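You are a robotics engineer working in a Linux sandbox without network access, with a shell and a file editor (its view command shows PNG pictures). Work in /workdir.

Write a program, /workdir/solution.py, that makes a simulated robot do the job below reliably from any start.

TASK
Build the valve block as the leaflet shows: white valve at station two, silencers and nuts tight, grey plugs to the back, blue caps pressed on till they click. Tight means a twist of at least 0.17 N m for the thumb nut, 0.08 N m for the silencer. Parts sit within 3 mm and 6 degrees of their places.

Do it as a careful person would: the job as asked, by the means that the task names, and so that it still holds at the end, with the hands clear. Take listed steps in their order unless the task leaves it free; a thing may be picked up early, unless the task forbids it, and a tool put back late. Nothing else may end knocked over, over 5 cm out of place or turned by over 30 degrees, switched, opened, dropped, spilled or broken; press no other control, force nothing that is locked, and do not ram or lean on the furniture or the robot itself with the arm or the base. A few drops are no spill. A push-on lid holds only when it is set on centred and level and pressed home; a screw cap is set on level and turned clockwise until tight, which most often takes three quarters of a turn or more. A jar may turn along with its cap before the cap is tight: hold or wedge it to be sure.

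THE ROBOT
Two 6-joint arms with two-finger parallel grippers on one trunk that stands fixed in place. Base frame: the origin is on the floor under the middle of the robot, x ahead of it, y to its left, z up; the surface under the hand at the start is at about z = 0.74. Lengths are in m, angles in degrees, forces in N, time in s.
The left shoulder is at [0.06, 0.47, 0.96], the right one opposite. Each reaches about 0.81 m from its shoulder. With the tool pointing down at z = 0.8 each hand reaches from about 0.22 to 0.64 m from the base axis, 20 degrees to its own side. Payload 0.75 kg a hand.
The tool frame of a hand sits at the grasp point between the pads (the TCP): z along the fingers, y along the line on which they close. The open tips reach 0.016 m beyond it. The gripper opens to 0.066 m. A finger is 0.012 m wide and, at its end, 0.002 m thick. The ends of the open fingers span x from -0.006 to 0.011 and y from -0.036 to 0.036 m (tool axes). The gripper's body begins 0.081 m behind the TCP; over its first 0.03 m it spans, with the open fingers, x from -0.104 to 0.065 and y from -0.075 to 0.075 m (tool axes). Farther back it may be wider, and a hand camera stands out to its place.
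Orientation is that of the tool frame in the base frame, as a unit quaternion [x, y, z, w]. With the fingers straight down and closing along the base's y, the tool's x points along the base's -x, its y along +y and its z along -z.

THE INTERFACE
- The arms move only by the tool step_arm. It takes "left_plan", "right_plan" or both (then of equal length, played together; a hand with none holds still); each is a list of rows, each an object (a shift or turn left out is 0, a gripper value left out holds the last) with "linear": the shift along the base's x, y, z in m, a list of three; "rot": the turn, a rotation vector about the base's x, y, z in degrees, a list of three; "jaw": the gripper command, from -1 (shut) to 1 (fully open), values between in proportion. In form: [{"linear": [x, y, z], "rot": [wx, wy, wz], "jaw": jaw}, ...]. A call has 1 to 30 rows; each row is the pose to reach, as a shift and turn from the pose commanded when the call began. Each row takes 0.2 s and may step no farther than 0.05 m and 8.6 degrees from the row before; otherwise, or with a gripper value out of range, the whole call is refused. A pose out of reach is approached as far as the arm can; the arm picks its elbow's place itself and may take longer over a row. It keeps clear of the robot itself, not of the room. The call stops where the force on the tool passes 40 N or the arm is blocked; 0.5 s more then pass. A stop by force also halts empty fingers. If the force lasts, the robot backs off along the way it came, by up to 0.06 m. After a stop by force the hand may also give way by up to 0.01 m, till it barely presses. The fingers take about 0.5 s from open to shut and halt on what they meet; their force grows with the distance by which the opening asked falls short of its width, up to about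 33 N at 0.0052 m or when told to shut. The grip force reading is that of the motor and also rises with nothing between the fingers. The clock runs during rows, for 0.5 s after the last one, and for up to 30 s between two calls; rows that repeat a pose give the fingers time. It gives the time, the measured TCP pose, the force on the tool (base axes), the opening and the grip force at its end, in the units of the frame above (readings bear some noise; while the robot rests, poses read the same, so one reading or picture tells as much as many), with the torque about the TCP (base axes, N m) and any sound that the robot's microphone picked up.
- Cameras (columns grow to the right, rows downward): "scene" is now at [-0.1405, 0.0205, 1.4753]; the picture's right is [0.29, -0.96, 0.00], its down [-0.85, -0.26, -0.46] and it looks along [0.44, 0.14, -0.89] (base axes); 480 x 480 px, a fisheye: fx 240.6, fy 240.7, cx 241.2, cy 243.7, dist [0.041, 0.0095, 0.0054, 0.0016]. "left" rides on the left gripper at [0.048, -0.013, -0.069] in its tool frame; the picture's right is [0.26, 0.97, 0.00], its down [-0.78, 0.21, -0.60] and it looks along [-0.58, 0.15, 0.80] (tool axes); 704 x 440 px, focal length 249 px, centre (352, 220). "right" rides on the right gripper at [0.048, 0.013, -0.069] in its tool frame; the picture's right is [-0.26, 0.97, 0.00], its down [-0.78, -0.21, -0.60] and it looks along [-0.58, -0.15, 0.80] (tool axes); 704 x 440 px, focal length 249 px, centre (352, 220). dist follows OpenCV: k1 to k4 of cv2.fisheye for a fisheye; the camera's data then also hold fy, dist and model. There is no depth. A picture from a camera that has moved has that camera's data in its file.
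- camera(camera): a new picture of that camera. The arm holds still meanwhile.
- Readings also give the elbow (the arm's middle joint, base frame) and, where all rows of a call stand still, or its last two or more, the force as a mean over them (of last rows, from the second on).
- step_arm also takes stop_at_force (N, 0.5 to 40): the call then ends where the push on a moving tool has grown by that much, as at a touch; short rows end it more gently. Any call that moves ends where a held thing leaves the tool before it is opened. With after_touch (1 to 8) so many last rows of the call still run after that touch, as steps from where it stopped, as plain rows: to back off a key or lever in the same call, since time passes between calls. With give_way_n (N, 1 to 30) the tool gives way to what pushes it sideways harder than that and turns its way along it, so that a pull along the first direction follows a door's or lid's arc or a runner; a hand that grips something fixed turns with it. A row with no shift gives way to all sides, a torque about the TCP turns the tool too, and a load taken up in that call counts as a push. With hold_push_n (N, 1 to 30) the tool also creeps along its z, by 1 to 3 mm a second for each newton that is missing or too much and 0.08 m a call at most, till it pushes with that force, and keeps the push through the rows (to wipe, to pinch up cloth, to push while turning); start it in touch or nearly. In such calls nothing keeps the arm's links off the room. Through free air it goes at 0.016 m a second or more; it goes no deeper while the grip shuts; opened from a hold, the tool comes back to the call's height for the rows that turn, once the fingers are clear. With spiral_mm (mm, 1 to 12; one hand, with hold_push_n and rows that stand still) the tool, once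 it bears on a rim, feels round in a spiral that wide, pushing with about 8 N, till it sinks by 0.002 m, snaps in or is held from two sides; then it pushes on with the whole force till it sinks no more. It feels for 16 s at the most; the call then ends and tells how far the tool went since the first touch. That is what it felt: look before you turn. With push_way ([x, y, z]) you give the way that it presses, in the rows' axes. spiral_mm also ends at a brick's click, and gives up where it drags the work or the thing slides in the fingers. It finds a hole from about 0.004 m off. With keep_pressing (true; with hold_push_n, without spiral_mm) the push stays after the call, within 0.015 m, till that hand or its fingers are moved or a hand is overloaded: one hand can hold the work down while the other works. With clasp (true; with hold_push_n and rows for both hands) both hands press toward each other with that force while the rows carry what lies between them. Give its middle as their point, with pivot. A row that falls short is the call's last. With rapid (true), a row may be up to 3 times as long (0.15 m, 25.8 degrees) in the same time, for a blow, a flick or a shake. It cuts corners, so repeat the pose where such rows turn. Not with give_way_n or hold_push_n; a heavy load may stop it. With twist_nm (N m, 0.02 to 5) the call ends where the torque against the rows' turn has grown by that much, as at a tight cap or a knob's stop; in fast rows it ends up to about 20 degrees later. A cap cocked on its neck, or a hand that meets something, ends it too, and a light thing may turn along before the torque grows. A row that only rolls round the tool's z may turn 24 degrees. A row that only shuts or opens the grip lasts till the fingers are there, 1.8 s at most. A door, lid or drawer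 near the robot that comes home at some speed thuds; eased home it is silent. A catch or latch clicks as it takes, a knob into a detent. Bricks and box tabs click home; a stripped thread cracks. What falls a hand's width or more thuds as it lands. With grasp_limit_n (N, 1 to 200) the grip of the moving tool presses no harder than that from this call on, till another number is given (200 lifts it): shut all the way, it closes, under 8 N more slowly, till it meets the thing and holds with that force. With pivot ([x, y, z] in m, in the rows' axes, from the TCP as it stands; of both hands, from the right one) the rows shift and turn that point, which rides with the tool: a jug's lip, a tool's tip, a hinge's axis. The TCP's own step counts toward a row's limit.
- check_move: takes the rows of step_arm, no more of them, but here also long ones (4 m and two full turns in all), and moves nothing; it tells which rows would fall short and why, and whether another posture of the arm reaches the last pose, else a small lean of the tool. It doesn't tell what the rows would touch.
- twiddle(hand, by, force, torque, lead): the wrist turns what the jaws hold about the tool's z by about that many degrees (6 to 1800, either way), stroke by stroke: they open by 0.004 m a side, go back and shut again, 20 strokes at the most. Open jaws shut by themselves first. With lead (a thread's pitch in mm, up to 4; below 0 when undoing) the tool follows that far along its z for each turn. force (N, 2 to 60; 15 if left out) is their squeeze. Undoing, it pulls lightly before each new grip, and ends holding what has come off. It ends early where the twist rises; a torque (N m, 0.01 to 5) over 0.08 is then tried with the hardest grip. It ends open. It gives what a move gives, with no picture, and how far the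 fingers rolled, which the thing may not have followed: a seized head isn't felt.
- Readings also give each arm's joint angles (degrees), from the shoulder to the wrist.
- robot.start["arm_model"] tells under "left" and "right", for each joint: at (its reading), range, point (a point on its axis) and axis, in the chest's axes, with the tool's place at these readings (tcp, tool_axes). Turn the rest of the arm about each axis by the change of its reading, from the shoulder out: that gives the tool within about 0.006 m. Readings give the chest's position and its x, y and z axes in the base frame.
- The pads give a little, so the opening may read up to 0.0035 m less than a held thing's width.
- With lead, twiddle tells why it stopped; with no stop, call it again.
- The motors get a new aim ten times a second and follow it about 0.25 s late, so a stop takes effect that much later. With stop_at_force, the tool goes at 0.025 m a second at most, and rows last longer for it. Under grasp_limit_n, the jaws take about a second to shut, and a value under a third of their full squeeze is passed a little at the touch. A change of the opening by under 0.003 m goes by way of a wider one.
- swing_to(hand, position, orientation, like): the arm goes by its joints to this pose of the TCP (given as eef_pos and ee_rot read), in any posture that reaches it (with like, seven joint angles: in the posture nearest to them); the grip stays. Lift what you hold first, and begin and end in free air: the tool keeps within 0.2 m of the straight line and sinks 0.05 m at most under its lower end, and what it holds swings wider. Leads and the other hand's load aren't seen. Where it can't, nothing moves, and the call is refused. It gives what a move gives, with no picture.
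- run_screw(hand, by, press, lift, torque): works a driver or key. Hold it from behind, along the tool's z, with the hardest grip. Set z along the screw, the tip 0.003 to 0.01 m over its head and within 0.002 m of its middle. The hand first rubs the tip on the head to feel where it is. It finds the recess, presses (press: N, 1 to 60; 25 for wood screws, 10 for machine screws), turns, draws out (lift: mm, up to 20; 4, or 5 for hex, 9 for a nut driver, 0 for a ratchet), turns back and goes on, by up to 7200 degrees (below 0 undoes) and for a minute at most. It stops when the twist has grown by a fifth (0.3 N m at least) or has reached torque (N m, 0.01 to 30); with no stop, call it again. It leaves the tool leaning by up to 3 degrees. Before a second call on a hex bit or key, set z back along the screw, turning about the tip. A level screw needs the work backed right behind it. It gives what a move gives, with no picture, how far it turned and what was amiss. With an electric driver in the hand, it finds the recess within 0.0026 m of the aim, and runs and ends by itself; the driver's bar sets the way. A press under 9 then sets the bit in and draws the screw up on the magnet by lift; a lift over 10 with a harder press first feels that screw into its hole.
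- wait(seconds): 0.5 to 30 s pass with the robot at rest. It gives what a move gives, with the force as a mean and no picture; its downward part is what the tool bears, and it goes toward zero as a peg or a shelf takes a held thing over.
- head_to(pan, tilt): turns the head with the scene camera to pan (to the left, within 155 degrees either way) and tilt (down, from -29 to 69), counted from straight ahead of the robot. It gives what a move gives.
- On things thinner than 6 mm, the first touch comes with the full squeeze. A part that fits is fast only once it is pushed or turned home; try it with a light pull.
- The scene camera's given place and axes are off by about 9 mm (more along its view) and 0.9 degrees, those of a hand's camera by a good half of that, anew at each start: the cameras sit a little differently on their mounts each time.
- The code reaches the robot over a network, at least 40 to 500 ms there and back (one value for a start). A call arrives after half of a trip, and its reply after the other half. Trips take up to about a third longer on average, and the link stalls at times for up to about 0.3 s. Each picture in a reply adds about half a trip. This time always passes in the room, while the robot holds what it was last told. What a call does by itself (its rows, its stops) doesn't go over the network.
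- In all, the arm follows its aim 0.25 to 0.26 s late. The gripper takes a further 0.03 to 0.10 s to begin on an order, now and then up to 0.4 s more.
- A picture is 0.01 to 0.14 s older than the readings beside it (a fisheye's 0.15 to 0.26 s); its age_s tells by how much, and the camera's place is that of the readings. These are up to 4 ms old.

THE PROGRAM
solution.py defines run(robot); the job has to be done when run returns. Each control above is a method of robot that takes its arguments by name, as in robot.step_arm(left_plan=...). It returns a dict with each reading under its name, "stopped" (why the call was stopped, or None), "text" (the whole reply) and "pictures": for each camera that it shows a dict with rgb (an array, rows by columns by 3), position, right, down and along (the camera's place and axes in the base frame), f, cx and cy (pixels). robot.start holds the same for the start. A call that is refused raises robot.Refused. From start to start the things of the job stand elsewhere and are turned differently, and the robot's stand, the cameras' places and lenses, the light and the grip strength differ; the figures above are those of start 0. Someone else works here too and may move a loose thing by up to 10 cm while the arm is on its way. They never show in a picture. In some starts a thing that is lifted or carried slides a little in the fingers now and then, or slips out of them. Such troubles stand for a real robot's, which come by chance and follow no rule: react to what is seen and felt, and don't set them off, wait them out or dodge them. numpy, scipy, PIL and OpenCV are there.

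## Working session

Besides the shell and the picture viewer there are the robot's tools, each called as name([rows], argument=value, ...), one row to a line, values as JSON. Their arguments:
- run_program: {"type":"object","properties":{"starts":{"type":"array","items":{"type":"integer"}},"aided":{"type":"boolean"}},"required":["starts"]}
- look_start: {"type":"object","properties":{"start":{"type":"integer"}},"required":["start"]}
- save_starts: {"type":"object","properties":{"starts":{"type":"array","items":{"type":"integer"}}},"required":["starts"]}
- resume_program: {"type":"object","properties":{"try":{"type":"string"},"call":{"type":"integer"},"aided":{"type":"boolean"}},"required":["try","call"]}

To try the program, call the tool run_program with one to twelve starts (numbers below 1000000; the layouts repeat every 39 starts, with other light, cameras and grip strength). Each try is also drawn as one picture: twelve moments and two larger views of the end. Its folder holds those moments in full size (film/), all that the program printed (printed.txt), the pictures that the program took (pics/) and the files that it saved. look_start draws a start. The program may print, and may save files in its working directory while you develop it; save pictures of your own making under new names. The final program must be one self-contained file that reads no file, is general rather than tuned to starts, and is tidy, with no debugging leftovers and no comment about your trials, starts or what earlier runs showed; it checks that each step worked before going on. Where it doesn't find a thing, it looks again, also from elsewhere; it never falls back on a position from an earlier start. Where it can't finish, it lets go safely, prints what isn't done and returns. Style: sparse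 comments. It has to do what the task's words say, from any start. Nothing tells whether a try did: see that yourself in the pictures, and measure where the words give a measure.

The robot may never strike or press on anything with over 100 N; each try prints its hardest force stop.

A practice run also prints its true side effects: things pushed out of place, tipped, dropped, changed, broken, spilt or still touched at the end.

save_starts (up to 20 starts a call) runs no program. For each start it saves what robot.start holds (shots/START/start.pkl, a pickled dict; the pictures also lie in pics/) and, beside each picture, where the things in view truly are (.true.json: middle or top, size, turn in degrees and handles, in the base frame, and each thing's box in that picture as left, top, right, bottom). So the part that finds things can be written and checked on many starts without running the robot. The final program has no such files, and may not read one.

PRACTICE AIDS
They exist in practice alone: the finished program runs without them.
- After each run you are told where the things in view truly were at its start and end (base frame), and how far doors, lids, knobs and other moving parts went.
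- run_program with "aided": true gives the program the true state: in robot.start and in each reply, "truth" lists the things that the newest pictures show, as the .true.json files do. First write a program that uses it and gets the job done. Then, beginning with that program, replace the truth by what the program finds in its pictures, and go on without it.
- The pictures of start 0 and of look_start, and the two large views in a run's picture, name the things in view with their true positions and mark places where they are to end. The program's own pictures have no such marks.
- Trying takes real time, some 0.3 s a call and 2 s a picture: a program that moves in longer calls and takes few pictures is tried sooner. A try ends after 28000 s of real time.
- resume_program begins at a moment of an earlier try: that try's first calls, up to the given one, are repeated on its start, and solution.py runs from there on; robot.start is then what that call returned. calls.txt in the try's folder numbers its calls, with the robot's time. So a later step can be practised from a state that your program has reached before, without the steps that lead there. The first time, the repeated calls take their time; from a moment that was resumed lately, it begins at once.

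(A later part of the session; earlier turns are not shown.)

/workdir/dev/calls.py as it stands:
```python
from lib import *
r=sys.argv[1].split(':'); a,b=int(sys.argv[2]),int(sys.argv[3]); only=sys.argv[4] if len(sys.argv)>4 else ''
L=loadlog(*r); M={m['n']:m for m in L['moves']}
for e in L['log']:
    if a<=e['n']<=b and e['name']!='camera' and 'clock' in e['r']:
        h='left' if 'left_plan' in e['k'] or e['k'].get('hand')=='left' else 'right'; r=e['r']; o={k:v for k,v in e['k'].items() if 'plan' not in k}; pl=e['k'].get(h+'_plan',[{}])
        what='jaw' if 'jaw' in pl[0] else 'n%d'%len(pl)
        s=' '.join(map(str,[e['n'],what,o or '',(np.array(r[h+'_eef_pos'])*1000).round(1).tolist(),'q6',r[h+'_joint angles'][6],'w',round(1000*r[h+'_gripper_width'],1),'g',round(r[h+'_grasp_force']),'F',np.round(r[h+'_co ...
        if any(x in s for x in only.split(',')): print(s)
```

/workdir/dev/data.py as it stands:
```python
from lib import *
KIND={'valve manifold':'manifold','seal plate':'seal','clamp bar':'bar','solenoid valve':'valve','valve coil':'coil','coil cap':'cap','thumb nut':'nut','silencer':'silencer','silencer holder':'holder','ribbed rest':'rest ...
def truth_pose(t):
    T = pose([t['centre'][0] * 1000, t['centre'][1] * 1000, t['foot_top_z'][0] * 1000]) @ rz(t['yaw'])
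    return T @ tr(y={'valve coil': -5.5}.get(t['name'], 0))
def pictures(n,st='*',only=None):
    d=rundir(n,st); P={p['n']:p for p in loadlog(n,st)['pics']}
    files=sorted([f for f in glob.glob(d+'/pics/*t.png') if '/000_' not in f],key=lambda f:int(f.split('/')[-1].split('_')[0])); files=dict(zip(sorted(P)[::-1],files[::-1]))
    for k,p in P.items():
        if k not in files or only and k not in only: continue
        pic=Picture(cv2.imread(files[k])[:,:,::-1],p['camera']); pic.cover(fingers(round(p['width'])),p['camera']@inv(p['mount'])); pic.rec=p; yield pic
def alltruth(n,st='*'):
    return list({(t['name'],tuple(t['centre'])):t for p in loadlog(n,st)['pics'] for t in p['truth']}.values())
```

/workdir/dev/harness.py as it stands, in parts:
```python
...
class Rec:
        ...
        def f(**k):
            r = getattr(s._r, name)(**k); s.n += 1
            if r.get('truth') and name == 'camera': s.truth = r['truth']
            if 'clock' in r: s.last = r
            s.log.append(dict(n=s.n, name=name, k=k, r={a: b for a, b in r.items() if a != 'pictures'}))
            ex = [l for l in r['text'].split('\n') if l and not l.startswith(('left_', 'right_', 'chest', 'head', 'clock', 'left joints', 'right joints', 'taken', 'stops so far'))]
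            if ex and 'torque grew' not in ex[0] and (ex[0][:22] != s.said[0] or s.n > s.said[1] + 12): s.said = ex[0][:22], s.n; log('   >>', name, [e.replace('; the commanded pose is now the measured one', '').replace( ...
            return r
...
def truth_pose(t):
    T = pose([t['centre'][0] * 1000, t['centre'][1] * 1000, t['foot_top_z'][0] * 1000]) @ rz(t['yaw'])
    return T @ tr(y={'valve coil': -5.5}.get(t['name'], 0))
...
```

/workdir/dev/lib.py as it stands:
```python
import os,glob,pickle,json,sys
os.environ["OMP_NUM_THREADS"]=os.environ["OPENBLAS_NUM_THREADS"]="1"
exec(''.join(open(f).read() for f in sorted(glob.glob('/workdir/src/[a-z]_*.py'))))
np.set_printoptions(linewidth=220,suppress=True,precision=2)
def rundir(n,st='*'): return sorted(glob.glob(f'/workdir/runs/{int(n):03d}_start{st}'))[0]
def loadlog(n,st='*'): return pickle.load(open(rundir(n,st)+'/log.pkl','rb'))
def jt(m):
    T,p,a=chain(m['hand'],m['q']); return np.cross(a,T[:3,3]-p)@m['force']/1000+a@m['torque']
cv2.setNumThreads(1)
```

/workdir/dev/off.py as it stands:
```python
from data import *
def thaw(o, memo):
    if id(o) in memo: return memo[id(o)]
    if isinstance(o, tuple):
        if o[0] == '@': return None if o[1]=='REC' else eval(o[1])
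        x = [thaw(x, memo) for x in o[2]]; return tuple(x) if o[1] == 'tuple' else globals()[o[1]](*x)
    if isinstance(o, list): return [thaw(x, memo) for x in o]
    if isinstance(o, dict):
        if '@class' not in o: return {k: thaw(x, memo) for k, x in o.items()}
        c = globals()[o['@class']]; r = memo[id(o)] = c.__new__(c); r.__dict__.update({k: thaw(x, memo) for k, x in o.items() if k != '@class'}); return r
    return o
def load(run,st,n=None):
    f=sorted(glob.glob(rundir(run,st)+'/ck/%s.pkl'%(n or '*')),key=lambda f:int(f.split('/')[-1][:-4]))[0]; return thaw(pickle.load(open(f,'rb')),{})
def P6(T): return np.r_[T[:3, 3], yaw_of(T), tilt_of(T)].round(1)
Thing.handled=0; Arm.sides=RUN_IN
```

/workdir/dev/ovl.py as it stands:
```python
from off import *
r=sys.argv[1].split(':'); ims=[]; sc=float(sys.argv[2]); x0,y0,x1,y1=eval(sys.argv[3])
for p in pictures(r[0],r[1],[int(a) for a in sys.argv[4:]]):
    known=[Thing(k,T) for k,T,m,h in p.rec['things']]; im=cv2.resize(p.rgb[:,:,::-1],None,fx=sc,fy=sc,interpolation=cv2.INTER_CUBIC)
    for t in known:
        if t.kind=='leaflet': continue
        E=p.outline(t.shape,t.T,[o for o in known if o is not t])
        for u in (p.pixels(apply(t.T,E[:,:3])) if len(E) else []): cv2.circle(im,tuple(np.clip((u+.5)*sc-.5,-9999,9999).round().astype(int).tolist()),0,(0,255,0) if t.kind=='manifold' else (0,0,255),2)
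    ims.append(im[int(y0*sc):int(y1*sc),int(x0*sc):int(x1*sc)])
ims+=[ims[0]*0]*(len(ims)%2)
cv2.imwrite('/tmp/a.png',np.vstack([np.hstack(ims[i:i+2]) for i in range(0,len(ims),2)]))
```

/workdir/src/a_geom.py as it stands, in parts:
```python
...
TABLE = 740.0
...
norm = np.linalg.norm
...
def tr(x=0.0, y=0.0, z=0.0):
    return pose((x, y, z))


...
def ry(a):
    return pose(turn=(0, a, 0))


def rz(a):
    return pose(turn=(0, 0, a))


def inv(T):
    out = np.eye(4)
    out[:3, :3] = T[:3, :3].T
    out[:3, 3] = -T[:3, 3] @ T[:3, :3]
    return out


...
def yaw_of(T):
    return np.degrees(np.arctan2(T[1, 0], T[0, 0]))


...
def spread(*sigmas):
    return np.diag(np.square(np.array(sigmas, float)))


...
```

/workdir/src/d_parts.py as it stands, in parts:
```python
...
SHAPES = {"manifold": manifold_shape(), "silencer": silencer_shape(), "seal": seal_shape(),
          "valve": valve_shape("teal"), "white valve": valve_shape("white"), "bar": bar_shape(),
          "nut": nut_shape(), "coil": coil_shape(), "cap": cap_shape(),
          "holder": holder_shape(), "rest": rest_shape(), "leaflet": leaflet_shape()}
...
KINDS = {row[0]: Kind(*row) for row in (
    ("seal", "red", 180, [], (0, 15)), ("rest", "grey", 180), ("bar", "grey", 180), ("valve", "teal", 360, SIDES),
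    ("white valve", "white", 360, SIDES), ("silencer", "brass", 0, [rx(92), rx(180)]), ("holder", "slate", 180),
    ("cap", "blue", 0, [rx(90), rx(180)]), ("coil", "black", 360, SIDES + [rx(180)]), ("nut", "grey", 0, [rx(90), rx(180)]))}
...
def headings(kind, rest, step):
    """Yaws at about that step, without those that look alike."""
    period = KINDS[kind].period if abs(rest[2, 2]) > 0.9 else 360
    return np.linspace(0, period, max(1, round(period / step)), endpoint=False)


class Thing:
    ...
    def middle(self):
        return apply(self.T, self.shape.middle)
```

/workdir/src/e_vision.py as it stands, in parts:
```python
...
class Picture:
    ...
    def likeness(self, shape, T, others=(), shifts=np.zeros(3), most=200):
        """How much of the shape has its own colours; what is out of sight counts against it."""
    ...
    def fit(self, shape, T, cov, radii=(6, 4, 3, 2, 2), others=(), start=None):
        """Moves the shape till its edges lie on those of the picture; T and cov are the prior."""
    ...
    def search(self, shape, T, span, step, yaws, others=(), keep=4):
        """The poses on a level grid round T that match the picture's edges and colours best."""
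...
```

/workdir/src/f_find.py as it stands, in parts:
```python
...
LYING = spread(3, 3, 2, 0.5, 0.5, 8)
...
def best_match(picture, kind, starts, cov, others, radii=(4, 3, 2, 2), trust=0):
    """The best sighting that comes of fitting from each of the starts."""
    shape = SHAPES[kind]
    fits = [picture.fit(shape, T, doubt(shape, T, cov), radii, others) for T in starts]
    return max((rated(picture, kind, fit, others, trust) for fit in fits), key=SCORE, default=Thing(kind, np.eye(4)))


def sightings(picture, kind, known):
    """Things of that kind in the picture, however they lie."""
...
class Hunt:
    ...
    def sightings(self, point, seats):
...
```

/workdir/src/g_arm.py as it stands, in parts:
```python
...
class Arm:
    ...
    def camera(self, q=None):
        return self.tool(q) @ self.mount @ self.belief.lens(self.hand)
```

```bash
cd /workdir/dev && cat > nut.py <<'EOF'
from off import *
np.set_printoptions(linewidth=200,suppress=True,precision=2)
def case(run,st,ns,near,kind='nut'):
  for p in pictures(run,st,ns):
    known=[Thing(k,T) for k,T,m,h in p.rec['things']]; known=[t for t in known if not(t.kind==kind and norm(t.middle()[:2]-near)<40)]
    tt=[t for t in p.rec['truth'] if KIND.get(t['name'])==kind and norm(np.array(t['centre'][:2])*1000-near)<40]
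    c=np.array(tt[0]['centre'])*1000 if tt else np.r_[near,750]
    sh=SHAPES[kind]; out=[]
    for i,rest in enumerate(KINDS[kind].rests):
        for yaw in headings(kind,rest,20):
            T=tr(c[0],c[1],TABLE)@rz(yaw)@rest
            t=best_match(p,kind,p.search(sh,T,10,1.5,[0],known,1),LYING,known); f=p.fit(sh,t.T,spread(*[.1]*6),(2,2),known)
            out.append((round(t.score,2),i,int(yaw_of(t.T)),round(f.quality,2),round(p.likeness(sh,t.T,known),2)))
    out.sort(reverse=True); s=max(sightings(p,kind,known),key=lambda t:t.score-(norm(t.middle()-c)>30),default=None)
    print(p.rec['n'],tt and (tt[0]['yaw'],tt[0]['tilt']),*[np.array(o) for o in out[:3]],[float(o[0]) for o in sorted(out,key=lambda o:o[1]) if o[1]!=1],s and (round(float(s.score),2),P6(s.T)[3:].round().tolist()))
for c in eval(sys.argv[1]): case(*c)
EOF
timeout 550 python nut.py "[('048',148,list(range(1070,1141))+[1198],(460,-153)),('048',150,range(1150,1195),(469,-203))]"
```

```text
1070 (131.0, 90) [  0.32   1.   -42.     0.48   0.85] [  0.29   1.   -21.     0.44   0.87] [   0.29    1.   -134.      0.47    0.95] [0.22, 0.22] (0.38, [-35.0, 90.0])
1072 (131.0, 90) [0.25 2.   0.   0.46 0.69] [   0.25    1.   -160.      0.47    0.84] [  0.21   1.   -39.     0.35   0.75] [0.19, 0.25] (0.42, [0.0, 180.0])
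1074 (131.0, 90) [0.19 2.   0.   0.35 0.47] [ 0.13  1.   77.    0.35  0.4 ] [ 0.12  1.   99.    0.33  0.34] [0.1, 0.19] None
1076 (131.0, 90) [  0.29   1.   179.     0.38   0.96] [0.28 2.   0.   0.43 0.88] [0.25 0.   0.   0.42 0.88] [0.25, 0.28] (0.46, [0.0, 180.0])
1079 (131.0, 90) [ 0.48  1.   85.    0.55  1.  ] [  0.42   1.   175.     0.46   1.  ] [  0.42   1.   173.     0.55   0.87] [0.14, 0.14] (0.3, [84.0, 90.0])
1085 (131.0, 90) [  0.24   1.   179.     0.29   0.92] [ 0.18  1.   22.    0.39  0.63] [ 0.15  1.   82.    0.3   0.56] [0.12, 0.09] (0.35, [0.0, 180.0])
1091 (139.0, 90) [  0.31   1.   -35.     0.54   0.75] [0.27 2.   0.   0.37 0.84] [0.25 1.   2.   0.41 0.76] [0.18, 0.27] (0.51, [-39.0, 90.0])
1093 (139.0, 90) [0.36 2.   0.   0.39 0.83] [0.31 0.   0.   0.36 0.89] [ 0.3   1.   -2.    0.38  0.91] [0.31, 0.36] (0.4, [-0.0, 180.0])
1095 (139.0, 90) [0.3  2.   0.   0.35 0.89] [0.28 0.   0.   0.35 0.89] [ 0.25  1.   19.    0.45  0.84] [0.28, 0.3] (0.31, [-0.0, 180.0])
1097 (139.0, 90) [0.32 2.   0.   0.38 0.86] [0.32 1.   1.   0.4  0.95] [  0.31   1.   -57.     0.44   0.9 ] [0.15, 0.32] (0.36, [-39.0, 90.0])
1099 (139.0, 90) [ 0.43  1.   36.    0.49  0.92] [0.39 2.   0.   0.39 0.98] [ 0.34  1.   18.    0.46  0.87] [0.25, 0.39] (0.38, [-0.0, 180.0])
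1102 (139.0, 90) [0.34 2.   0.   0.41 0.85] [0.29 0.   0.   0.36 0.84] [  0.26   1.   -58.     0.4    0.97] [0.29, 0.34] (0.3, [-0.0, 180.0])
1107 (139.0, 90) [0.29 2.   0.   0.36 0.76] [  0.24   1.   -77.     0.4    0.87] [  0.22   1.   -98.     0.36   0.9 ] [0.14, 0.29] (0.25, [-18.0, 90.0])
1111 (139.0, 90) [  0.26   1.   -18.     0.44   0.91] [0.26 0.   0.   0.37 0.85] [  0.25   1.   -61.     0.37   0.97] [0.26, 0.24] (0.28, [0.0, 180.0])
1116 (139.0, 90) [0.29 2.   0.   0.36 0.76] [  0.21   1.   -63.     0.34   0.87] [  0.2    1.   -28.     0.31   0.84] [0.16, 0.29] (0.3, [-0.0, 180.0])
1120 (139.0, 90) [0.32 2.   0.   0.37 0.85] [0.3  0.   0.   0.38 0.86] [  0.27   1.   -61.     0.41   0.98] [0.3, 0.32] (0.3, [-0.0, 180.0])
1124 (139.0, 90) [  0.4    1.   -37.     0.38   0.94] [  0.37   1.   139.     0.5    0.92] [0.31 2.   0.   0.31 0.9 ] [0.17, 0.31] (0.46, [139.0, 90.0])
1127 (139.0, 90) [  0.29   1.   -23.     0.54   0.76] [  0.28   1.   -37.     0.47   0.73] [0.27 2.   0.   0.32 0.88] [0.17, 0.27] (0.32, [-0.0, 180.0])
1129 (139.0, 90) [  0.36   1.   -33.     0.59   0.75] [0.29 2.   0.   0.36 0.84] [  0.28   1.   -24.     0.44   0.73] [0.06, 0.29] (0.52, [-39.0, 90.0])
1131 (139.0, 90) [0.4  2.   0.   0.41 0.86] [0.31 0.   0.   0.38 0.85] [   0.3     1.   -120.      0.53    0.95] [0.31, 0.4] (0.42, [0.0, 180.0])
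1133 (139.0, 90) [  0.3    1.   -16.     0.49   0.76] [  0.29   1.   -39.     0.49   0.74] [0.27 0.   0.   0.32 0.9 ] [0.27, 0.2] (0.38, [-0.0, 180.0])
1135 (139.0, 90) [0.34 1.   0.   0.44 0.96] [ 0.31  1.   83.    0.53  0.91] [0.3  2.   0.   0.36 0.85] [0.14, 0.3] (0.42, [-39.0, 90.0])
1137 (139.0, 90) [  0.36   1.   -17.     0.5    0.86] [ 0.33  1.   42.    0.53  0.91] [ 0.33  1.   18.    0.49  0.91] [0.26, 0.31] (0.44, [-0.0, 180.0])
1140 (139.0, 90) [  0.35   1.   139.     0.49   0.9 ] [0.31 2.   0.   0.36 0.8 ] [   0.3    1.  -157.     0.5    0.9] [0.15, 0.31] (0.36, [129.0, 90.0])
1198 (91.0, 90) [  0.24   1.   -20.     0.42   0.77] [0.19 2.   0.   0.27 0.7 ] [  0.18   1.   158.     0.27   0.8 ] [0.13, 0.19] (0.28, [-0.0, 180.0])
1151 [] [0. 2. 0. 0. 0.] [  0.   1. 180.   0.   0.] [  0.   1. 160.   0.   0.] [0.0, 0.0] None
1153 [] [0.12 2.   0.   0.11 0.88] [  0.12   1.   119.     0.19   0.82] [  0.11   1.   159.     0.2    0.68] [0.09, 0.12] None
1155 [] [ 0.42  1.   94.    0.6   1.  ] [ 0.35  1.   88.    0.51  1.  ] [   0.27    1.   -179.      0.47    0.85] [0.17, 0.1] (0.42, [92.0, 90.0])
1158 [] [   0.34    1.   -175.      0.56    0.99] [  0.16   1.   120.     0.26   0.98] [  0.16   1.   -80.     0.23   1.  ] [0.07, 0.12] (0.09, [-88.0, 90.0])
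1162 [] [0.33 2.   0.   0.42 0.87] [0.25 0.   0.   0.32 0.97] [ 0.24  1.   -1.    0.29  0.99] [0.25, 0.33] None
1165 [] [ 0.39  1.   94.    0.61  0.93] [ 0.29  1.   83.    0.43  0.94] [  0.24   1.   -90.     0.53   0.57] [0.22, 0.13] (0.36, [92.0, 90.0])
1167 [] [   0.42    1.   -175.      0.61    1.  ] [0.33 1.   2.   0.56 1.  ] [  0.25   1.   119.     0.38   1.  ] [0.13, 0.13] (0.26, [89.0, 90.0])
1169 [] [ 0.29  1.   94.    0.42  0.9 ] [0.25 1.   2.   0.35 1.  ] [0.22 2.   0.   0.25 0.84] [0.13, 0.22] (0.04, [106.0, 90.0])
1171 [] [   0.39    1.   -179.      0.48    0.99] [ 0.27  1.   -1.    0.37  0.98] [  0.26   1.   159.     0.38   0.97] [0.18, 0.22] None
1175 [] [0.33 2.   0.   0.39 0.94] [0.28 0.   0.   0.34 0.94] [  0.27   1.   -60.     0.29   0.77] [0.28, 0.33] None
1177 [] [0.26 2.   0.   0.4  0.82] [  0.19   1.   160.     0.34   0.95] [0.19 0.   0.   0.34 0.82] [0.19, 0.26] None
1179 [] [0. 2. 0. 0. 0.] [  0.   1. 180.   0.   0.] [  0.   1. 160.   0.   0.] [0.0, 0.0] None
1181 [] [0. 2. 0. 0. 0.] [  0.   1. 180.   0.   0.] [  0.   1. 160.   0.   0.] [0.0, 0.0] None
1183 [] [0. 2. 0. 0. 0.] [  0.   1. 180.   0.   0.] [  0.   1. 160.   0.   0.] [0.0, 0.0] None
1187 [] [0. 2. 0. 0. 0.] [  0.   1. 180.   0.   0.] [  0.   1. 160.   0.   0.] [0.0, 0.0] None
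1189 [] [ 0.18  1.   61.    0.33  0.69] [0.16 2.   0.   0.18 0.82] [   0.15    1.   -178.      0.3     0.5 ] [0.1, 0.16] None
1191 [] [ 0.37  1.   88.    0.54  1.  ] [ 0.33  1.   94.    0.48  1.  ] [   0.24    1.   -177.      0.45    0.99] [0.12, 0.11] (0.4, [91.0, 90.0])
1194 [] [   0.21    1.   -177.      0.31    1.  ] [  0.13   1.   -99.     0.2    1.  ] [  0.12   1.   -18.     0.24   0.97] [0.08, 0.09] (0.1, [104.0, 90.0])
```

```bash
cd /workdir/dev && grep -E 'DROP|found|TROUBLE|>>' ../runs/048_start130/out.txt | grep -v 'TROUBLE dropped' | cut -c1-120; grep -E 'MOVE seal' ../runs/048_start130/out.txt | cut -c1-100 | awk 'NR<10 || NR%4==0'; python calls.py 048:130 1184 1193 | cut -c1-120
```

```text
#42   found holder 0.36 [ 296. -210.  740.   77.    0.]
#85 DROP cap [301. -47. 783.]
#104   found cap 0.71 [358. -62. 741.  -9.   0.]
#289 DROP silencer [ 426. -202.  841.]
#304   found silencer 0.48 [ 451. -214.  750.  102.   96.]
#317 DROP silencer [ 402. -224.  789.]
#332   found silencer 0.53 [ 377. -194.  750.   27.   92.]
#450 DROP seal [430.   2. 805.]
#527   found seal 0.46 [427.  47. 771. -85.   0.]
#588 TROUBLE there is no way to handle a part
#629   found seal 0.48 [420.   6. 770. -85.   1.]
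#1096 TROUBLE the seal isn't where it was
#1168   found seal 0.52 [433.  12. 769.  95.   0.]
#1226 TROUBLE too many attempts have failed
#436 MOVE seal right w 56 [ 564. -340.  754.   74.    0.] lean 15 -> seat 0.0 lean 15 [ 49.  55.  56
#527 MOVE seal left w 56 [427.  47. 771. -85.   0.] lean 7 -> seat 0.0 lean 8 [ -51.   57.   51.   -
#539 MOVE seal left w 56 [427.  47. 770. -85.   0.] lean 7 -> seat 0.0 lean 8 [ -51.   57.   51.   -
#551 MOVE seal left w 56 [427.  47. 770. -85.   0.] lean 7 -> seat 0.0 lean 8 [ -51.   57.   51.   -
#563 MOVE seal left w 56 [427.  47. 770. -85.   0.] lean 7 -> seat 0.0 lean 8 [ -51.   57.   51.   -
#576 MOVE seal left w 56 [427.  47. 770. -85.   0.] lean 7 -> seat 0.0 lean 8 [ -51.   57.   51.   -
#629 MOVE seal left w 56 [420.   6. 770. -85.   1.] lean 8 -> seat 0.0 lean 8 [ -51.   57.   52.   -
#653 MOVE seal left w 56 [430.   7. 770. -85.   0.] lean 0 -> seat 0.0 lean 0 [ -51.   57.   52.    
#665 MOVE seal right w 56 [430.   8. 770. -85.   0.] lean 7 -> seat 0.0 lean 8 [ 49.  55.  56.   6. 
#707 MOVE seal left w 56 [430.   7. 770. -85.   1.] lean 8 -> seat 0.0 lean 8 [ -51.   57.   52.   -
#753 MOVE seal left w 56 [430.   7. 770. -85.   0.] lean 8 -> seat 0.0 lean 8 [ -51.   57.   52.   -
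#823 MOVE seal left w 56 [430.   7. 770. -85.   0.] lean 0 -> seat 0.0 lean 0 [ -51.   57.   52.    
#881 MOVE seal right w 56 [430.   7. 770. -85.   0.] lean 7 -> seat 0.0 lean 8 [ 49.  55.  56.   6. 
#951 MOVE seal left w 56 [430.   7. 770. -85.   0.] lean 7 -> seat 0.0 lean 8 [ -51.   57.   52.   -
#1000 MOVE seal left w 56 [429.   7. 770. -85.   0.] lean 1 -> seat 0.0 lean 0 [ -51.   57.   52.   
#1048 MOVE seal left w 56 [429.   7. 769. -85.   4.] lean 4 -> seat 0.0 lean 0 [ -51.   57.   52.   
#1168 MOVE seal left w 56 [433.  12. 769.  95.   0.] lean 0 -> seat 0.0 lean 0 [ -53.   62.   42.   
#1214 MOVE seal left w 56 [423.  12. 770.  95.   0.] lean 0 -> seat 0.0 lean 0 [ -53.   62.   42.   
1184 jaw  [424.2 17.3 843.4] q6 151.6 w 65.9 g 0 F [0 -2 3] Tz 0.03 
1185 n6  [421.9 16.6 793.0] q6 150.9 w 65.9 g 0 F [2 -3 3] Tz 0.01 
1186 n2  [422.1 17.0 786.8] q6 150.9 w 65.9 g 0 F [-2 0 4] Tz 0.01 
1187 n2  [422.6 17.1 784.0] q6 150.8 w 65.9 g 0 F [0 -1 3] Tz 0.01 
1188 n2  [422.5 17.6 781.1] q6 150.8 w 65.9 g 0 F [-1 0 3] Tz -0.02 
1190 jaw  [423.0 17.8 780.4] q6 150.8 w 59.7 g 33 F [-5 6 6] Tz -0.15 
1191 jaw  [422.9 18.0 779.5] q6 151.2 w 65.9 g 0 F [-3 6 3] Tz 0.0 
1192 n5  [423.0 17.9 819.8] q6 151.2 w 65.9 g 0 F [-2 2 -5] Tz -0.04 
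1193 n9  [423.7 16.8 842.1] q6 151.4 w 65.9 g 0 F [3 -5 4] Tz 0.06 
```

```bash
cd /workdir/src && cat g_arm.py
```

```text
# ---------------------------------------------------------------- calibration

def gravity(hand, q):
    """The arm's own weight as a torque on each joint (N m)."""
    T, points, axes = chain(hand, q)
    centres = (points[1] + points[2]) / 2, (points[2] + points[3]) / 2, 0.55 * points[4] + 0.45 * T[:3, 3]
    levers = sum((c - points) * (np.arange(6) <= last)[:, None] for c, last in zip(centres, (1, 2, 4)))
    return 0.00785 * (levers[:, 0] * axes[:, 1] - levers[:, 1] * axes[:, 0])


class Belief:
    """A Kalman filter over both arms' errors and the manifold's place on the table."""
    # Joint offsets, sag, shift and tilt of the stand, shift and turn of the camera.
    ARM = [0.9, 0.5, 0.4, 2, 3.5, 2.5] + [0.05, 0.1, 0.15, 0.15] + [6, 6, 6, 0.3, 0.3] + [0.25] * 3 + [0.12] * 3

    def __init__(self):
        self.x, self.cov = np.zeros(45), spread(*self.ARM, *self.ARM, 0, 0, 0)

    def errors(self, hand, x=None):
        return (self.x if x is None else x)[21 * HANDS.index(hand):][:21]

    def tool(self, hand, q, load, x=None):
        e = self.errors(hand, x)
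        return pose(e[10:13], (*e[13:15], 0)) @ forward(hand, q + e[:6] + np.r_[0, e[6:10], 0] * load)

    def lens(self, hand, x=None):
        e = self.errors(hand, x)
        return pose(e[15:18], e[18:])

    def rough_joints(self, hand, T):
        e = self.errors(hand)
        return backward(hand, inv(pose(e[10:13], (*e[13:15], 0))) @ T) - e[:6]

    def joints(self, hand, T):
        q = self.rough_joints(hand, T)
        return q - np.r_[0, self.errors(hand)[6:10], 0] * gravity(hand, q)

    def manifold(self, x=None):
        x = self.x if x is None else x
        return pose((x[42], x[43], TABLE), (0, 0, x[44]))

    def put_manifold(self, T, shift, turn):
        self.x[42:] = T[0, 3], T[1, 3], yaw_of(T)
        self.doubt_manifold(shift, turn)

    def doubt_manifold(self, shift, turn):
        self.cov[42:, 42:] += spread(shift, shift, turn)

    def slopes(self, view, hand, x):
        here, A = inv(view(x)), np.zeros((6, 45))
        for k in np.r_[21 * HANDS.index(hand) + np.arange(21), 42:45]:
            A[:, k] = twist_of(here @ view(x + 0.01 * np.eye(45)[k])) / 0.01
        return A

    def update(self, view, hand, fit, floor):
        """view(x) is the manifold's pose in a picture for the state x; fit is where it was found."""
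        x, prior = self.x, view(self.x)
        A = self.slopes(view, hand, x)
        noise = np.linalg.inv(fit.information + 1e-6 * np.eye(6))
        pull = noise @ np.linalg.solve(A @ self.cov @ A.T + floor, twist_of(inv(prior) @ fit.T))
        for _ in range(4):
            gain = self.cov @ A.T @ np.linalg.inv(A @ self.cov @ A.T + floor + noise)
            x, last = self.x + gain @ (twist_of(inv(view(x)) @ fit.T) + pull + A @ (x - self.x)), x
            if abs(x - last).max() < 0.3:
                break
            A = self.slopes(view, hand, x)
        keep = np.eye(45) - gain @ A
        self.x, self.cov = x, keep @ self.cov @ keep.T + gain @ (floor + noise) @ gain.T


# ---------------------------------------------------------------- arms

JOINT_SIGNS = {"left": np.array([-1, 1, 1, -1, 1, -1]), "right": np.ones(6)}
SAG = np.array([0, 0.195, 0.09, 0.6, 0.6, 0])
FRICTION = np.array([0.13, 0.75, 0.45, 0.15, 0.28, 0.25])
# Each joint comes to a low pose from the same side, so that its friction always acts alike.
RUN_IN = np.array([0.6, 2.0, 1.4, -1.2, -3.0, 1.5])
OPEN = 66.0
PAD = np.array([3.1, 0, 14.0])


def rows_between(hand, a, b, shift=45.0):
    """How many rows it takes to go straight from one set of joint angles to another."""
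    n = 1
    while True:
        Ts = [forward(hand, q) for q in np.linspace(a, b, n + 1)]
        worst = max(max(norm(t[:3]) / shift, norm(t[3:]) / 8.2) for t in (twist_of(inv(s) @ T) for s, T in zip(Ts, Ts[1:])))
        if worst <= 1:
            return n
        n = int(np.ceil(n * worst))


def play(plans, **options):
    """Runs rows of joint aims, a list for each arm. Returns why they were stopped, or None."""
    for begin in range(0, len(next(iter(plans.values()))), 30):
        parts = {arm: aims[begin:begin + 30] for arm, aims in plans.items()}
        reply = next(iter(plans)).robot.step_arm(**{arm.hand + "_plan": arm.rows(aims) for arm, aims in parts.items()}, **options)
        for arm, aims in parts.items():
            arm.note(reply)
            arm.aim = arm.resting_aim() if reply["stopped"] else arm.aims_for([arm.q])[0] if arm.fell_short else aims[-1]
        if reply["stopped"]:
            return reply["stopped"]
    return None


class Arm:
    def __init__(self, robot, hand, belief):
        self.robot, self.hand, self.belief = robot, hand, belief
        self.snapped = False
        self.note(robot.start)
        self.aim, self.way, self.sides = self.q, np.zeros(6), RUN_IN
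        self.held, self.grip, self.source = None, None, None
        data = robot.start["pictures"][hand]
        side = 1 if hand == "left" else -1
        self.given_mount = camera_pose({"position": (0.048, -0.0128 * side, -0.0694), "right": (0.2567 * side, 0.9665, 0),
                                        "down": (-0.7747, 0.2058 * side, -0.5978), "along": (-0.5778, 0.1535 * side, 0.8016)})
        self.mount = find_mount(data["rgb"], self.given_mount, self.width)

    def fused(self, q, T, turn_weight):
        weights = np.r_[1, 1, 1, [turn_weight] * 3]
        here = forward(self.hand, q)
        J = weights[:, None] * self.slopes(q)
        miss = weights * np.r_[(T - here)[:3, 3], turn_of(T @ inv(here))]
        return q + np.linalg.solve(J.T @ J + 4 * np.eye(6), J.T @ miss)

    def note(self, reply):
        read = {key[len(self.hand) + 1:]: np.array(value) for key, value in reply.items() if key.startswith(self.hand)}
        q = read["joint angles"][[0, 1, 3, 4, 5, 6]] * JOINT_SIGNS[self.hand]
        self.q = self.fused(q, pose(1000 * read["eef_pos"]), 0)
        self.width = 1000 * float(read["gripper_width"])
        self.snapped = "pop" not in reply["text"] and (self.snapped or "snap" in reply["text"])
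        self.fell_short = f"{self.hand} hand out of reach" in reply["text"]
        self.force, self.torque = read["contact_force"], read["ft_torque"]

    def slopes(self, q, point=(0, 0, 0)):
        """Shift (mm) and turn (degrees) of a point of the tool for a degree of each joint."""
        T, points, axes = chain(self.hand, q)
        return np.c_[np.radians(np.cross(axes, apply(T, point) - points)), axes].T

    def tool(self, q=None):
        q = self.q if q is None else q
        return self.belief.tool(self.hand, q, gravity(self.hand, q))

    def joints(self, T):
        return self.belief.joints(self.hand, T)

    def strain(self, T):
        return strain(self.belief.rough_joints(self.hand, T))

    def rows(self, aims):
        start = forward(self.hand, self.aim)
        return [{"linear": ((T - start)[:3, 3] / 1000).tolist(), "rot": turn_of(T @ inv(start)).tolist()}
                for T in (forward(self.hand, q) for q in aims)]

    def resting_aim(self):
        return self.q - SAG * gravity(self.hand, self.q)

    def command(self, aims):
        rows = [self.aim]
        for aim in aims:
            rows += list(np.linspace(rows[-1], aim, rows_between(self.hand, rows[-1], aim) + 1)[1:])
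        return play({self: rows[1:]})

    def aims_for(self, path):
        """What to command so that the joints follow the path despite their sag and friction."""
        aims, last = [], self.q
        for q in path:
            load = gravity(self.hand, q)
            self.way, last = np.clip(self.way + (q - last) / 0.15, -1, 1), q
            aims.append(q - SAG * load + self.way * (FRICTION + [0, 0.058 * load[1], 0, 0, 0, 0]))
        return aims

    def move(self, path):
        return self.command(self.aims_for(path))

    def steer(self, q, sides, wanted, point=PAD):
        """A small step in which no joint but the last turns back against its friction, and how badly it misses."""
        weights = np.array([1, 1, 0.5, 0.5, 0.5, 1])
        A = np.vstack([weights[:, None] * self.slopes(q, point) * np.sign(sides), 0.1 * np.eye(6)])
        found = lsq_linear(A, np.r_[weights * wanted, np.zeros(6)], ([0, 0, 0, 0, 0, -np.inf], np.inf), method="bvls")
        return np.sign(sides) * found.x, found.cost

    def sides_for(self, T):
        """A run-in from which the tool can go on downward and to any side."""
        q, slants = self.joints(T), lattice((-0.35, 0.35), (-0.35, 0.35), [-1], [0], [0], [0])
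        choices = RUN_IN * lattice((1, -1), [1], [1], (1, -1), (1, -1), [1])
        return min(choices, key=lambda sides: max(0.03, *(self.steer(q, sides, slant)[1] for slant in slants)))

    def run_in(self, T, path=()):
        """Goes along the path and on to T, and reckons the command, which drifts, from where it ends."""
        self.sides = self.sides_for(T)
        stopped = self.move([*path, *(self.joints(T) - k * self.sides for k in (1, 1, 0.5, 0.15, 0, 0))])
        if not stopped:
            self.aim = self.aims_for([self.q])[0]
        return stopped

    def ease(self, push=0.0):
        """Aims the arm so that it stays where it is and bears down with so many newtons."""
        self.way = np.zeros(6)
        torques = -push * np.degrees(self.slopes(self.q, PAD)[2]) / 1000
        return self.command([self.resting_aim() + SAG * torques] * 2)

    def unload(self):
        """Takes the push off the shoulder alone, whose friction keeps the hand from rising."""
        self.command([np.r_[self.resting_aim()[:2], self.aim[2:]]] * 2)

    def raised(self, q, height):
        """The joint angles with the tool at least that high, drawn in where the reach ends."""
        T = self.tool(q)
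        if T[2, 3] >= height:
            return q
        T[2, 3] = height
        inward = pose(unit((SHOULDER[self.hand] - apply(T, (0, 0, -HAND))) * [1, 1, 0]))
        while (up := self.joints(T))[2] < min(JOINT_LOW[2], q[2] - 2):
            T = inward @ T
        return np.r_[up[:5], q[5] + wrap(up[5] - q[5])]

    def lift(self, by):
        heights = self.tool()[2, 3] + np.r_[np.arange(4, by, 12), by, by]
        return self.move([self.raised(self.q, z) for z in heights])

    def roll(self, to, step=23.0, **options):
        angles = np.linspace(self.aim[5], to, 2 + int(abs(to - self.aim[5]) / step))[1:]
        return play({self: [np.r_[self.aim[:5], a] for a in angles]}, **options)

    def jaws(self, width):
        row = {"jaw": float(np.clip(2 * width / OPEN - 1, -1, 1))}
        reply = self.robot.step_arm(**{self.hand + "_plan": [row]})
        self.note(reply)
        if reply["stopped"]:
            self.aim = self.resting_aim()

    def miss(self, T, point):
        here = self.tool()
        return np.r_[apply(T, point) - apply(here, point), turn_of(T @ inv(here))]

    def edge_to(self, T, point):
        miss = self.miss(T, point)
        step, _ = self.steer(self.q, self.sides, miss - np.clip(0.5 * miss, -0.5, 0.5), point)
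        return self.command([self.aim + step] * 2)

    def home_in(self, T, point, tolerance, drop=14):
        """Comes down till a point of the tool is just over its place in T, anew if it strays."""
        miss = self.miss(T, point)
        for attempt in range(5):
            if attempt or norm(miss[:2]) > 3 or norm(miss[3:]) > 1.5 or abs(drop + 1 + miss[2]) > 7:
                rise = [self.raised(self.q, z) for z in np.arange(self.tool()[2, 3] + 6, T[2, 3] + drop, 8)]
                if self.run_in(tr(z=drop) @ T, rise):
                    raise Trouble("the hand met something")
            for _ in range(12):
                miss, borne = self.miss(T, point), self.force[2] > 14
                if -miss[2] < 4 + 5 * (self.fell_short or borne) and norm(miss[:2]) < tolerance * (1 + attempt / 3):
                    return
                if -miss[2] < 1 + 8 * self.fell_short or borne:
                    break
                if self.edge_to(tr(z=max(2, -0.6 * miss[2] - 1)) @ T, point):
                    raise Trouble("the hand met something")

    def sink(self, T, point, beyond=2, guided=0):
        """Goes down toward T in short steps till something bears the tool; more firmly where it is guided."""
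        lag, height = 0, -self.miss(T, point)[2]
        while lag < (12 if 3 < height < guided else 4) and height > -beyond:
            step, before = np.clip(height + 1, 3, 6), height
            if height < guided:
                T = pose(self.miss(T, point)[:3] * [-0.5, -0.5, 0]) @ T
            self.edge_to(tr(z=height - step - 0.5) @ T, point)
            height = -self.miss(T, point)[2]
            lag = max(0, lag + step - (before - height) - 0.5)

    def look(self):
        data = self.robot.camera(camera=self.hand)["pictures"][self.hand]
        self.q = self.fused(self.q, camera_pose(data) @ inv(self.given_mount), 3)
        picture = Picture(data["rgb"], self.camera(), self, self.q)
        picture.cover(fingers(round(self.width)), self.tool())
        return picture

    def camera(self, q=None):
        return self.tool(q) @ self.mount @ self.belief.lens(self.hand)
```

```bash
cd /workdir/dev && cat > t1.py <<'EOF'
from off import *
last=None
for p in loadlog('048',130)['pics']:
    if p['n']<450: continue
    s=[t for t in p['truth'] if t['name']=='seal plate']; m=[t for t in p['truth'] if t['name']=='valve manifold']
    if s and m:
        R=inv(truth_pose(m[0]))@truth_pose(s[0]); B=p['things'][0][1]
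        v=np.r_[R[:3,3],yaw_of(R),s[0]['tilt'],(inv(truth_pose(m[0]))@B)[:2,3]].round()
        if last is None or abs(v-last).max()>2: print(p['n'],v); last=v
EOF
timeout 100 python t1.py; python ovl.py 048:130 0.9 0,0,704,440 458 462 530 1183
```

```text
456 [   0.    0.   30. -180.    0.    2.    2.]
1092 [  -1.    0.   30. -179.    0.    7.    8.]
1100 [  -1.   -1.   30. -180.    0.    2.    2.]
```

View /tmp/a.png

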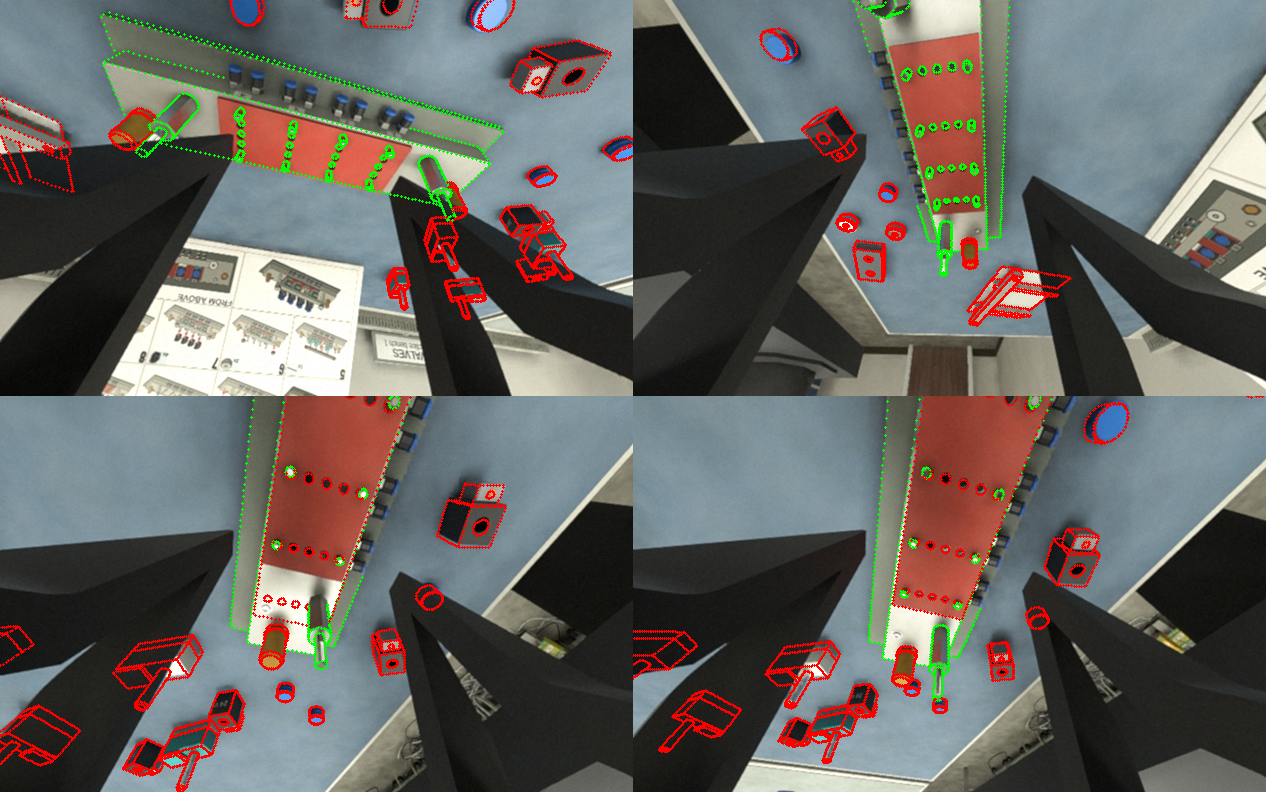

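```bash
cd /workdir/dev && cp -r ../src ../src_bak9 && cat > t2.py <<'EOF'
from off import *
import re
FLIP=tr(z=27.8)@ry(180)
for run,st in eval(sys.argv[1]):
    ns=[]; k=None
    for l in open(rundir(run,st)+'/out.txt'):
        if ' MOVE ' in l: k=l.split()[2]; fresh=True
        if k=='coil' and '  at ' in l and fresh: ns.append(int(l.split()[0][1:])); fresh=False
    out=[]
    for p in pictures(run,st,ns or [-1]):
        T=p.camera@[f for f in p.rec['fits'] if f[0]=='coil'][-1][2]; sh=SHAPES['coil']
        r=[best_match(p,'coil',[T@F],spread(1,1,1,2,2,2),[]) for F in (np.eye(4),FLIP)]
        q=[p.fit(sh,t.T,spread(*[.3]*6),(2,2)).quality for t in r]
        out.append('%d: %.2f %.2f (q %.2f %.2f)'%(p.rec['n'],r[0].score,r[1].score,*q))
    print(run,st,*out,sep=' | ')
EOF
timeout 550 python t2.py "[('048',s) for s in (132,135,140,152,155,145,141)]+[('045',s) for s in (117,118,119,120,121,122,123,124,126,127,128,129)]"; python show.py 048:132 3 1.6 1142 1163 1174 1039 1095 1197 crop=220,100,500,340
```

```text
048 | 132 | 1039: 0.76 0.66 (q 0.92 0.88) | 1095: 0.66 0.53 (q 0.78 0.72) | 1174: 0.38 0.40 (q 0.47 0.57) | 1266: 0.21 0.20 (q 0.74 0.68)
048 | 135 | 956: 0.72 0.63 (q 0.88 0.82) | 986: 0.55 0.42 (q 0.58 0.53) | 1017: 0.51 0.38 (q 0.56 0.53) | 1050: 0.46 0.37 (q 0.62 0.55)
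048 | 140 | 1012: 0.53 0.36 (q 0.65 0.54) | 1077: 0.52 0.37 (q 0.63 0.49) | 1134: 0.78 0.54 (q 0.90 0.76)
048 | 152 | 865: 0.68 0.58 (q 0.85 0.85) | 926: 0.58 0.43 (q 0.69 0.58) | 1010: 0.59 0.54 (q 0.81 0.81) | 1069: 0.60 0.51 (q 0.83 0.79)
048 | 155 | 1067: 0.63 0.46 (q 0.70 0.62) | 1154: 0.44 0.36 (q 0.62 0.58) | 1215: 0.52 0.40 (q 0.64 0.56) | 1275: 0.80 0.68 (q 0.87 0.86)
048 | 145 | 932: 0.70 0.60 (q 0.85 0.84) | 966: 0.52 0.43 (q 0.59 0.53) | 1065: 0.46 0.31 (q 0.58 0.49) | 1156: 0.47 0.38 (q 0.63 0.56)
048 | 141 | 852: 0.49 0.32 (q 0.59 0.46) | 885: 0.84 0.65 (q 0.94 0.90) | 941: 0.74 0.63 (q 0.84 0.79) | 1008: 0.74 0.67 (q 0.88 0.84)
045 | 117 | 923: 0.75 0.63 (q 0.92 0.90) | 955: 0.58 0.48 (q 0.64 0.61) | 987: 0.61 0.44 (q 0.67 0.51) | 1017: 0.47 0.35 (q 0.64 0.56)
045 | 118 | 864: 0.75 0.61 (q 0.93 0.82) | 895: 0.44 0.34 (q 0.58 0.50) | 934: 0.77 0.75 (q 0.84 0.94) | 995: 0.76 0.55 (q 0.87 0.86)
045 | 119 | 757: 0.53 0.43 (q 0.57 0.54) | 798: 0.49 0.41 (q 0.62 0.57) | 831: 0.63 0.49 (q 0.73 0.65) | 868: 0.76 0.61 (q 0.87 0.80)
045 | 120 | 863: 0.58 0.46 (q 0.63 0.61) | 928: 0.67 0.74 (q 0.74 0.94) | 959: 0.64 0.49 (q 0.75 0.72) | 1014: 0.77 0.67 (q 0.83 0.86)
045 | 121 | 853: 0.60 0.45 (q 0.68 0.63) | 889: 0.85 0.73 (q 0.94 0.93) | 950: 0.84 0.72 (q 0.94 0.91) | 1013: 0.76 0.70 (q 0.90 0.88)
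045 | 122 | 840: 0.45 0.35 (q 0.53 0.48) | 872: 0.44 0.32 (q 0.59 0.57) | 957: 0.43 0.38 (q 0.57 0.58) | 1020: 0.75 0.63 (q 0.82 0.87)
045 | 123 | 902: 0.77 0.64 (q 0.86 0.86) | 933: 0.55 0.48 (q 0.62 0.62) | 966: 0.59 0.44 (q 0.71 0.63) | 997: 0.44 0.38 (q 0.48 0.49)
045 | 124 | 1041: 0.72 0.55 (q 0.83 0.85) | 1108: 0.72 0.53 (q 0.79 0.79) | 1165: 0.75 0.57 (q 0.84 0.83) | 1228: 0.52 0.41 (q 0.63 0.59)
045 | 126 | 847: 0.65 0.61 (q 0.82 0.81) | 877: 0.56 0.52 (q 0.73 0.74) | 910: 0.54 0.43 (q 0.61 0.58) | 942: 0.38 0.36 (q 0.48 0.52)
045 | 127 | 828: 0.51 0.36 (q 0.66 0.55) | 857: 0.47 0.34 (q 0.66 0.55) | 960: 0.53 0.39 (q 0.67 0.57) | 990: 0.73 0.60 (q 0.87 0.81)
045 | 128 | 816: 0.71 0.67 (q 0.86 0.84) | 848: 0.45 0.38 (q 0.57 0.53) | 884: 0.60 0.47 (q 0.73 0.64) | 917: 0.78 0.77 (q 0.86 0.96)
045 | 129 | 891: 0.70 0.63 (q 0.89 0.87) | 923: 0.54 0.39 (q 0.59 0.54) | 962: 0.51 0.36 (q 0.68 0.56) | 998: 0.44 0.39 (q 0.61 0.57)
```

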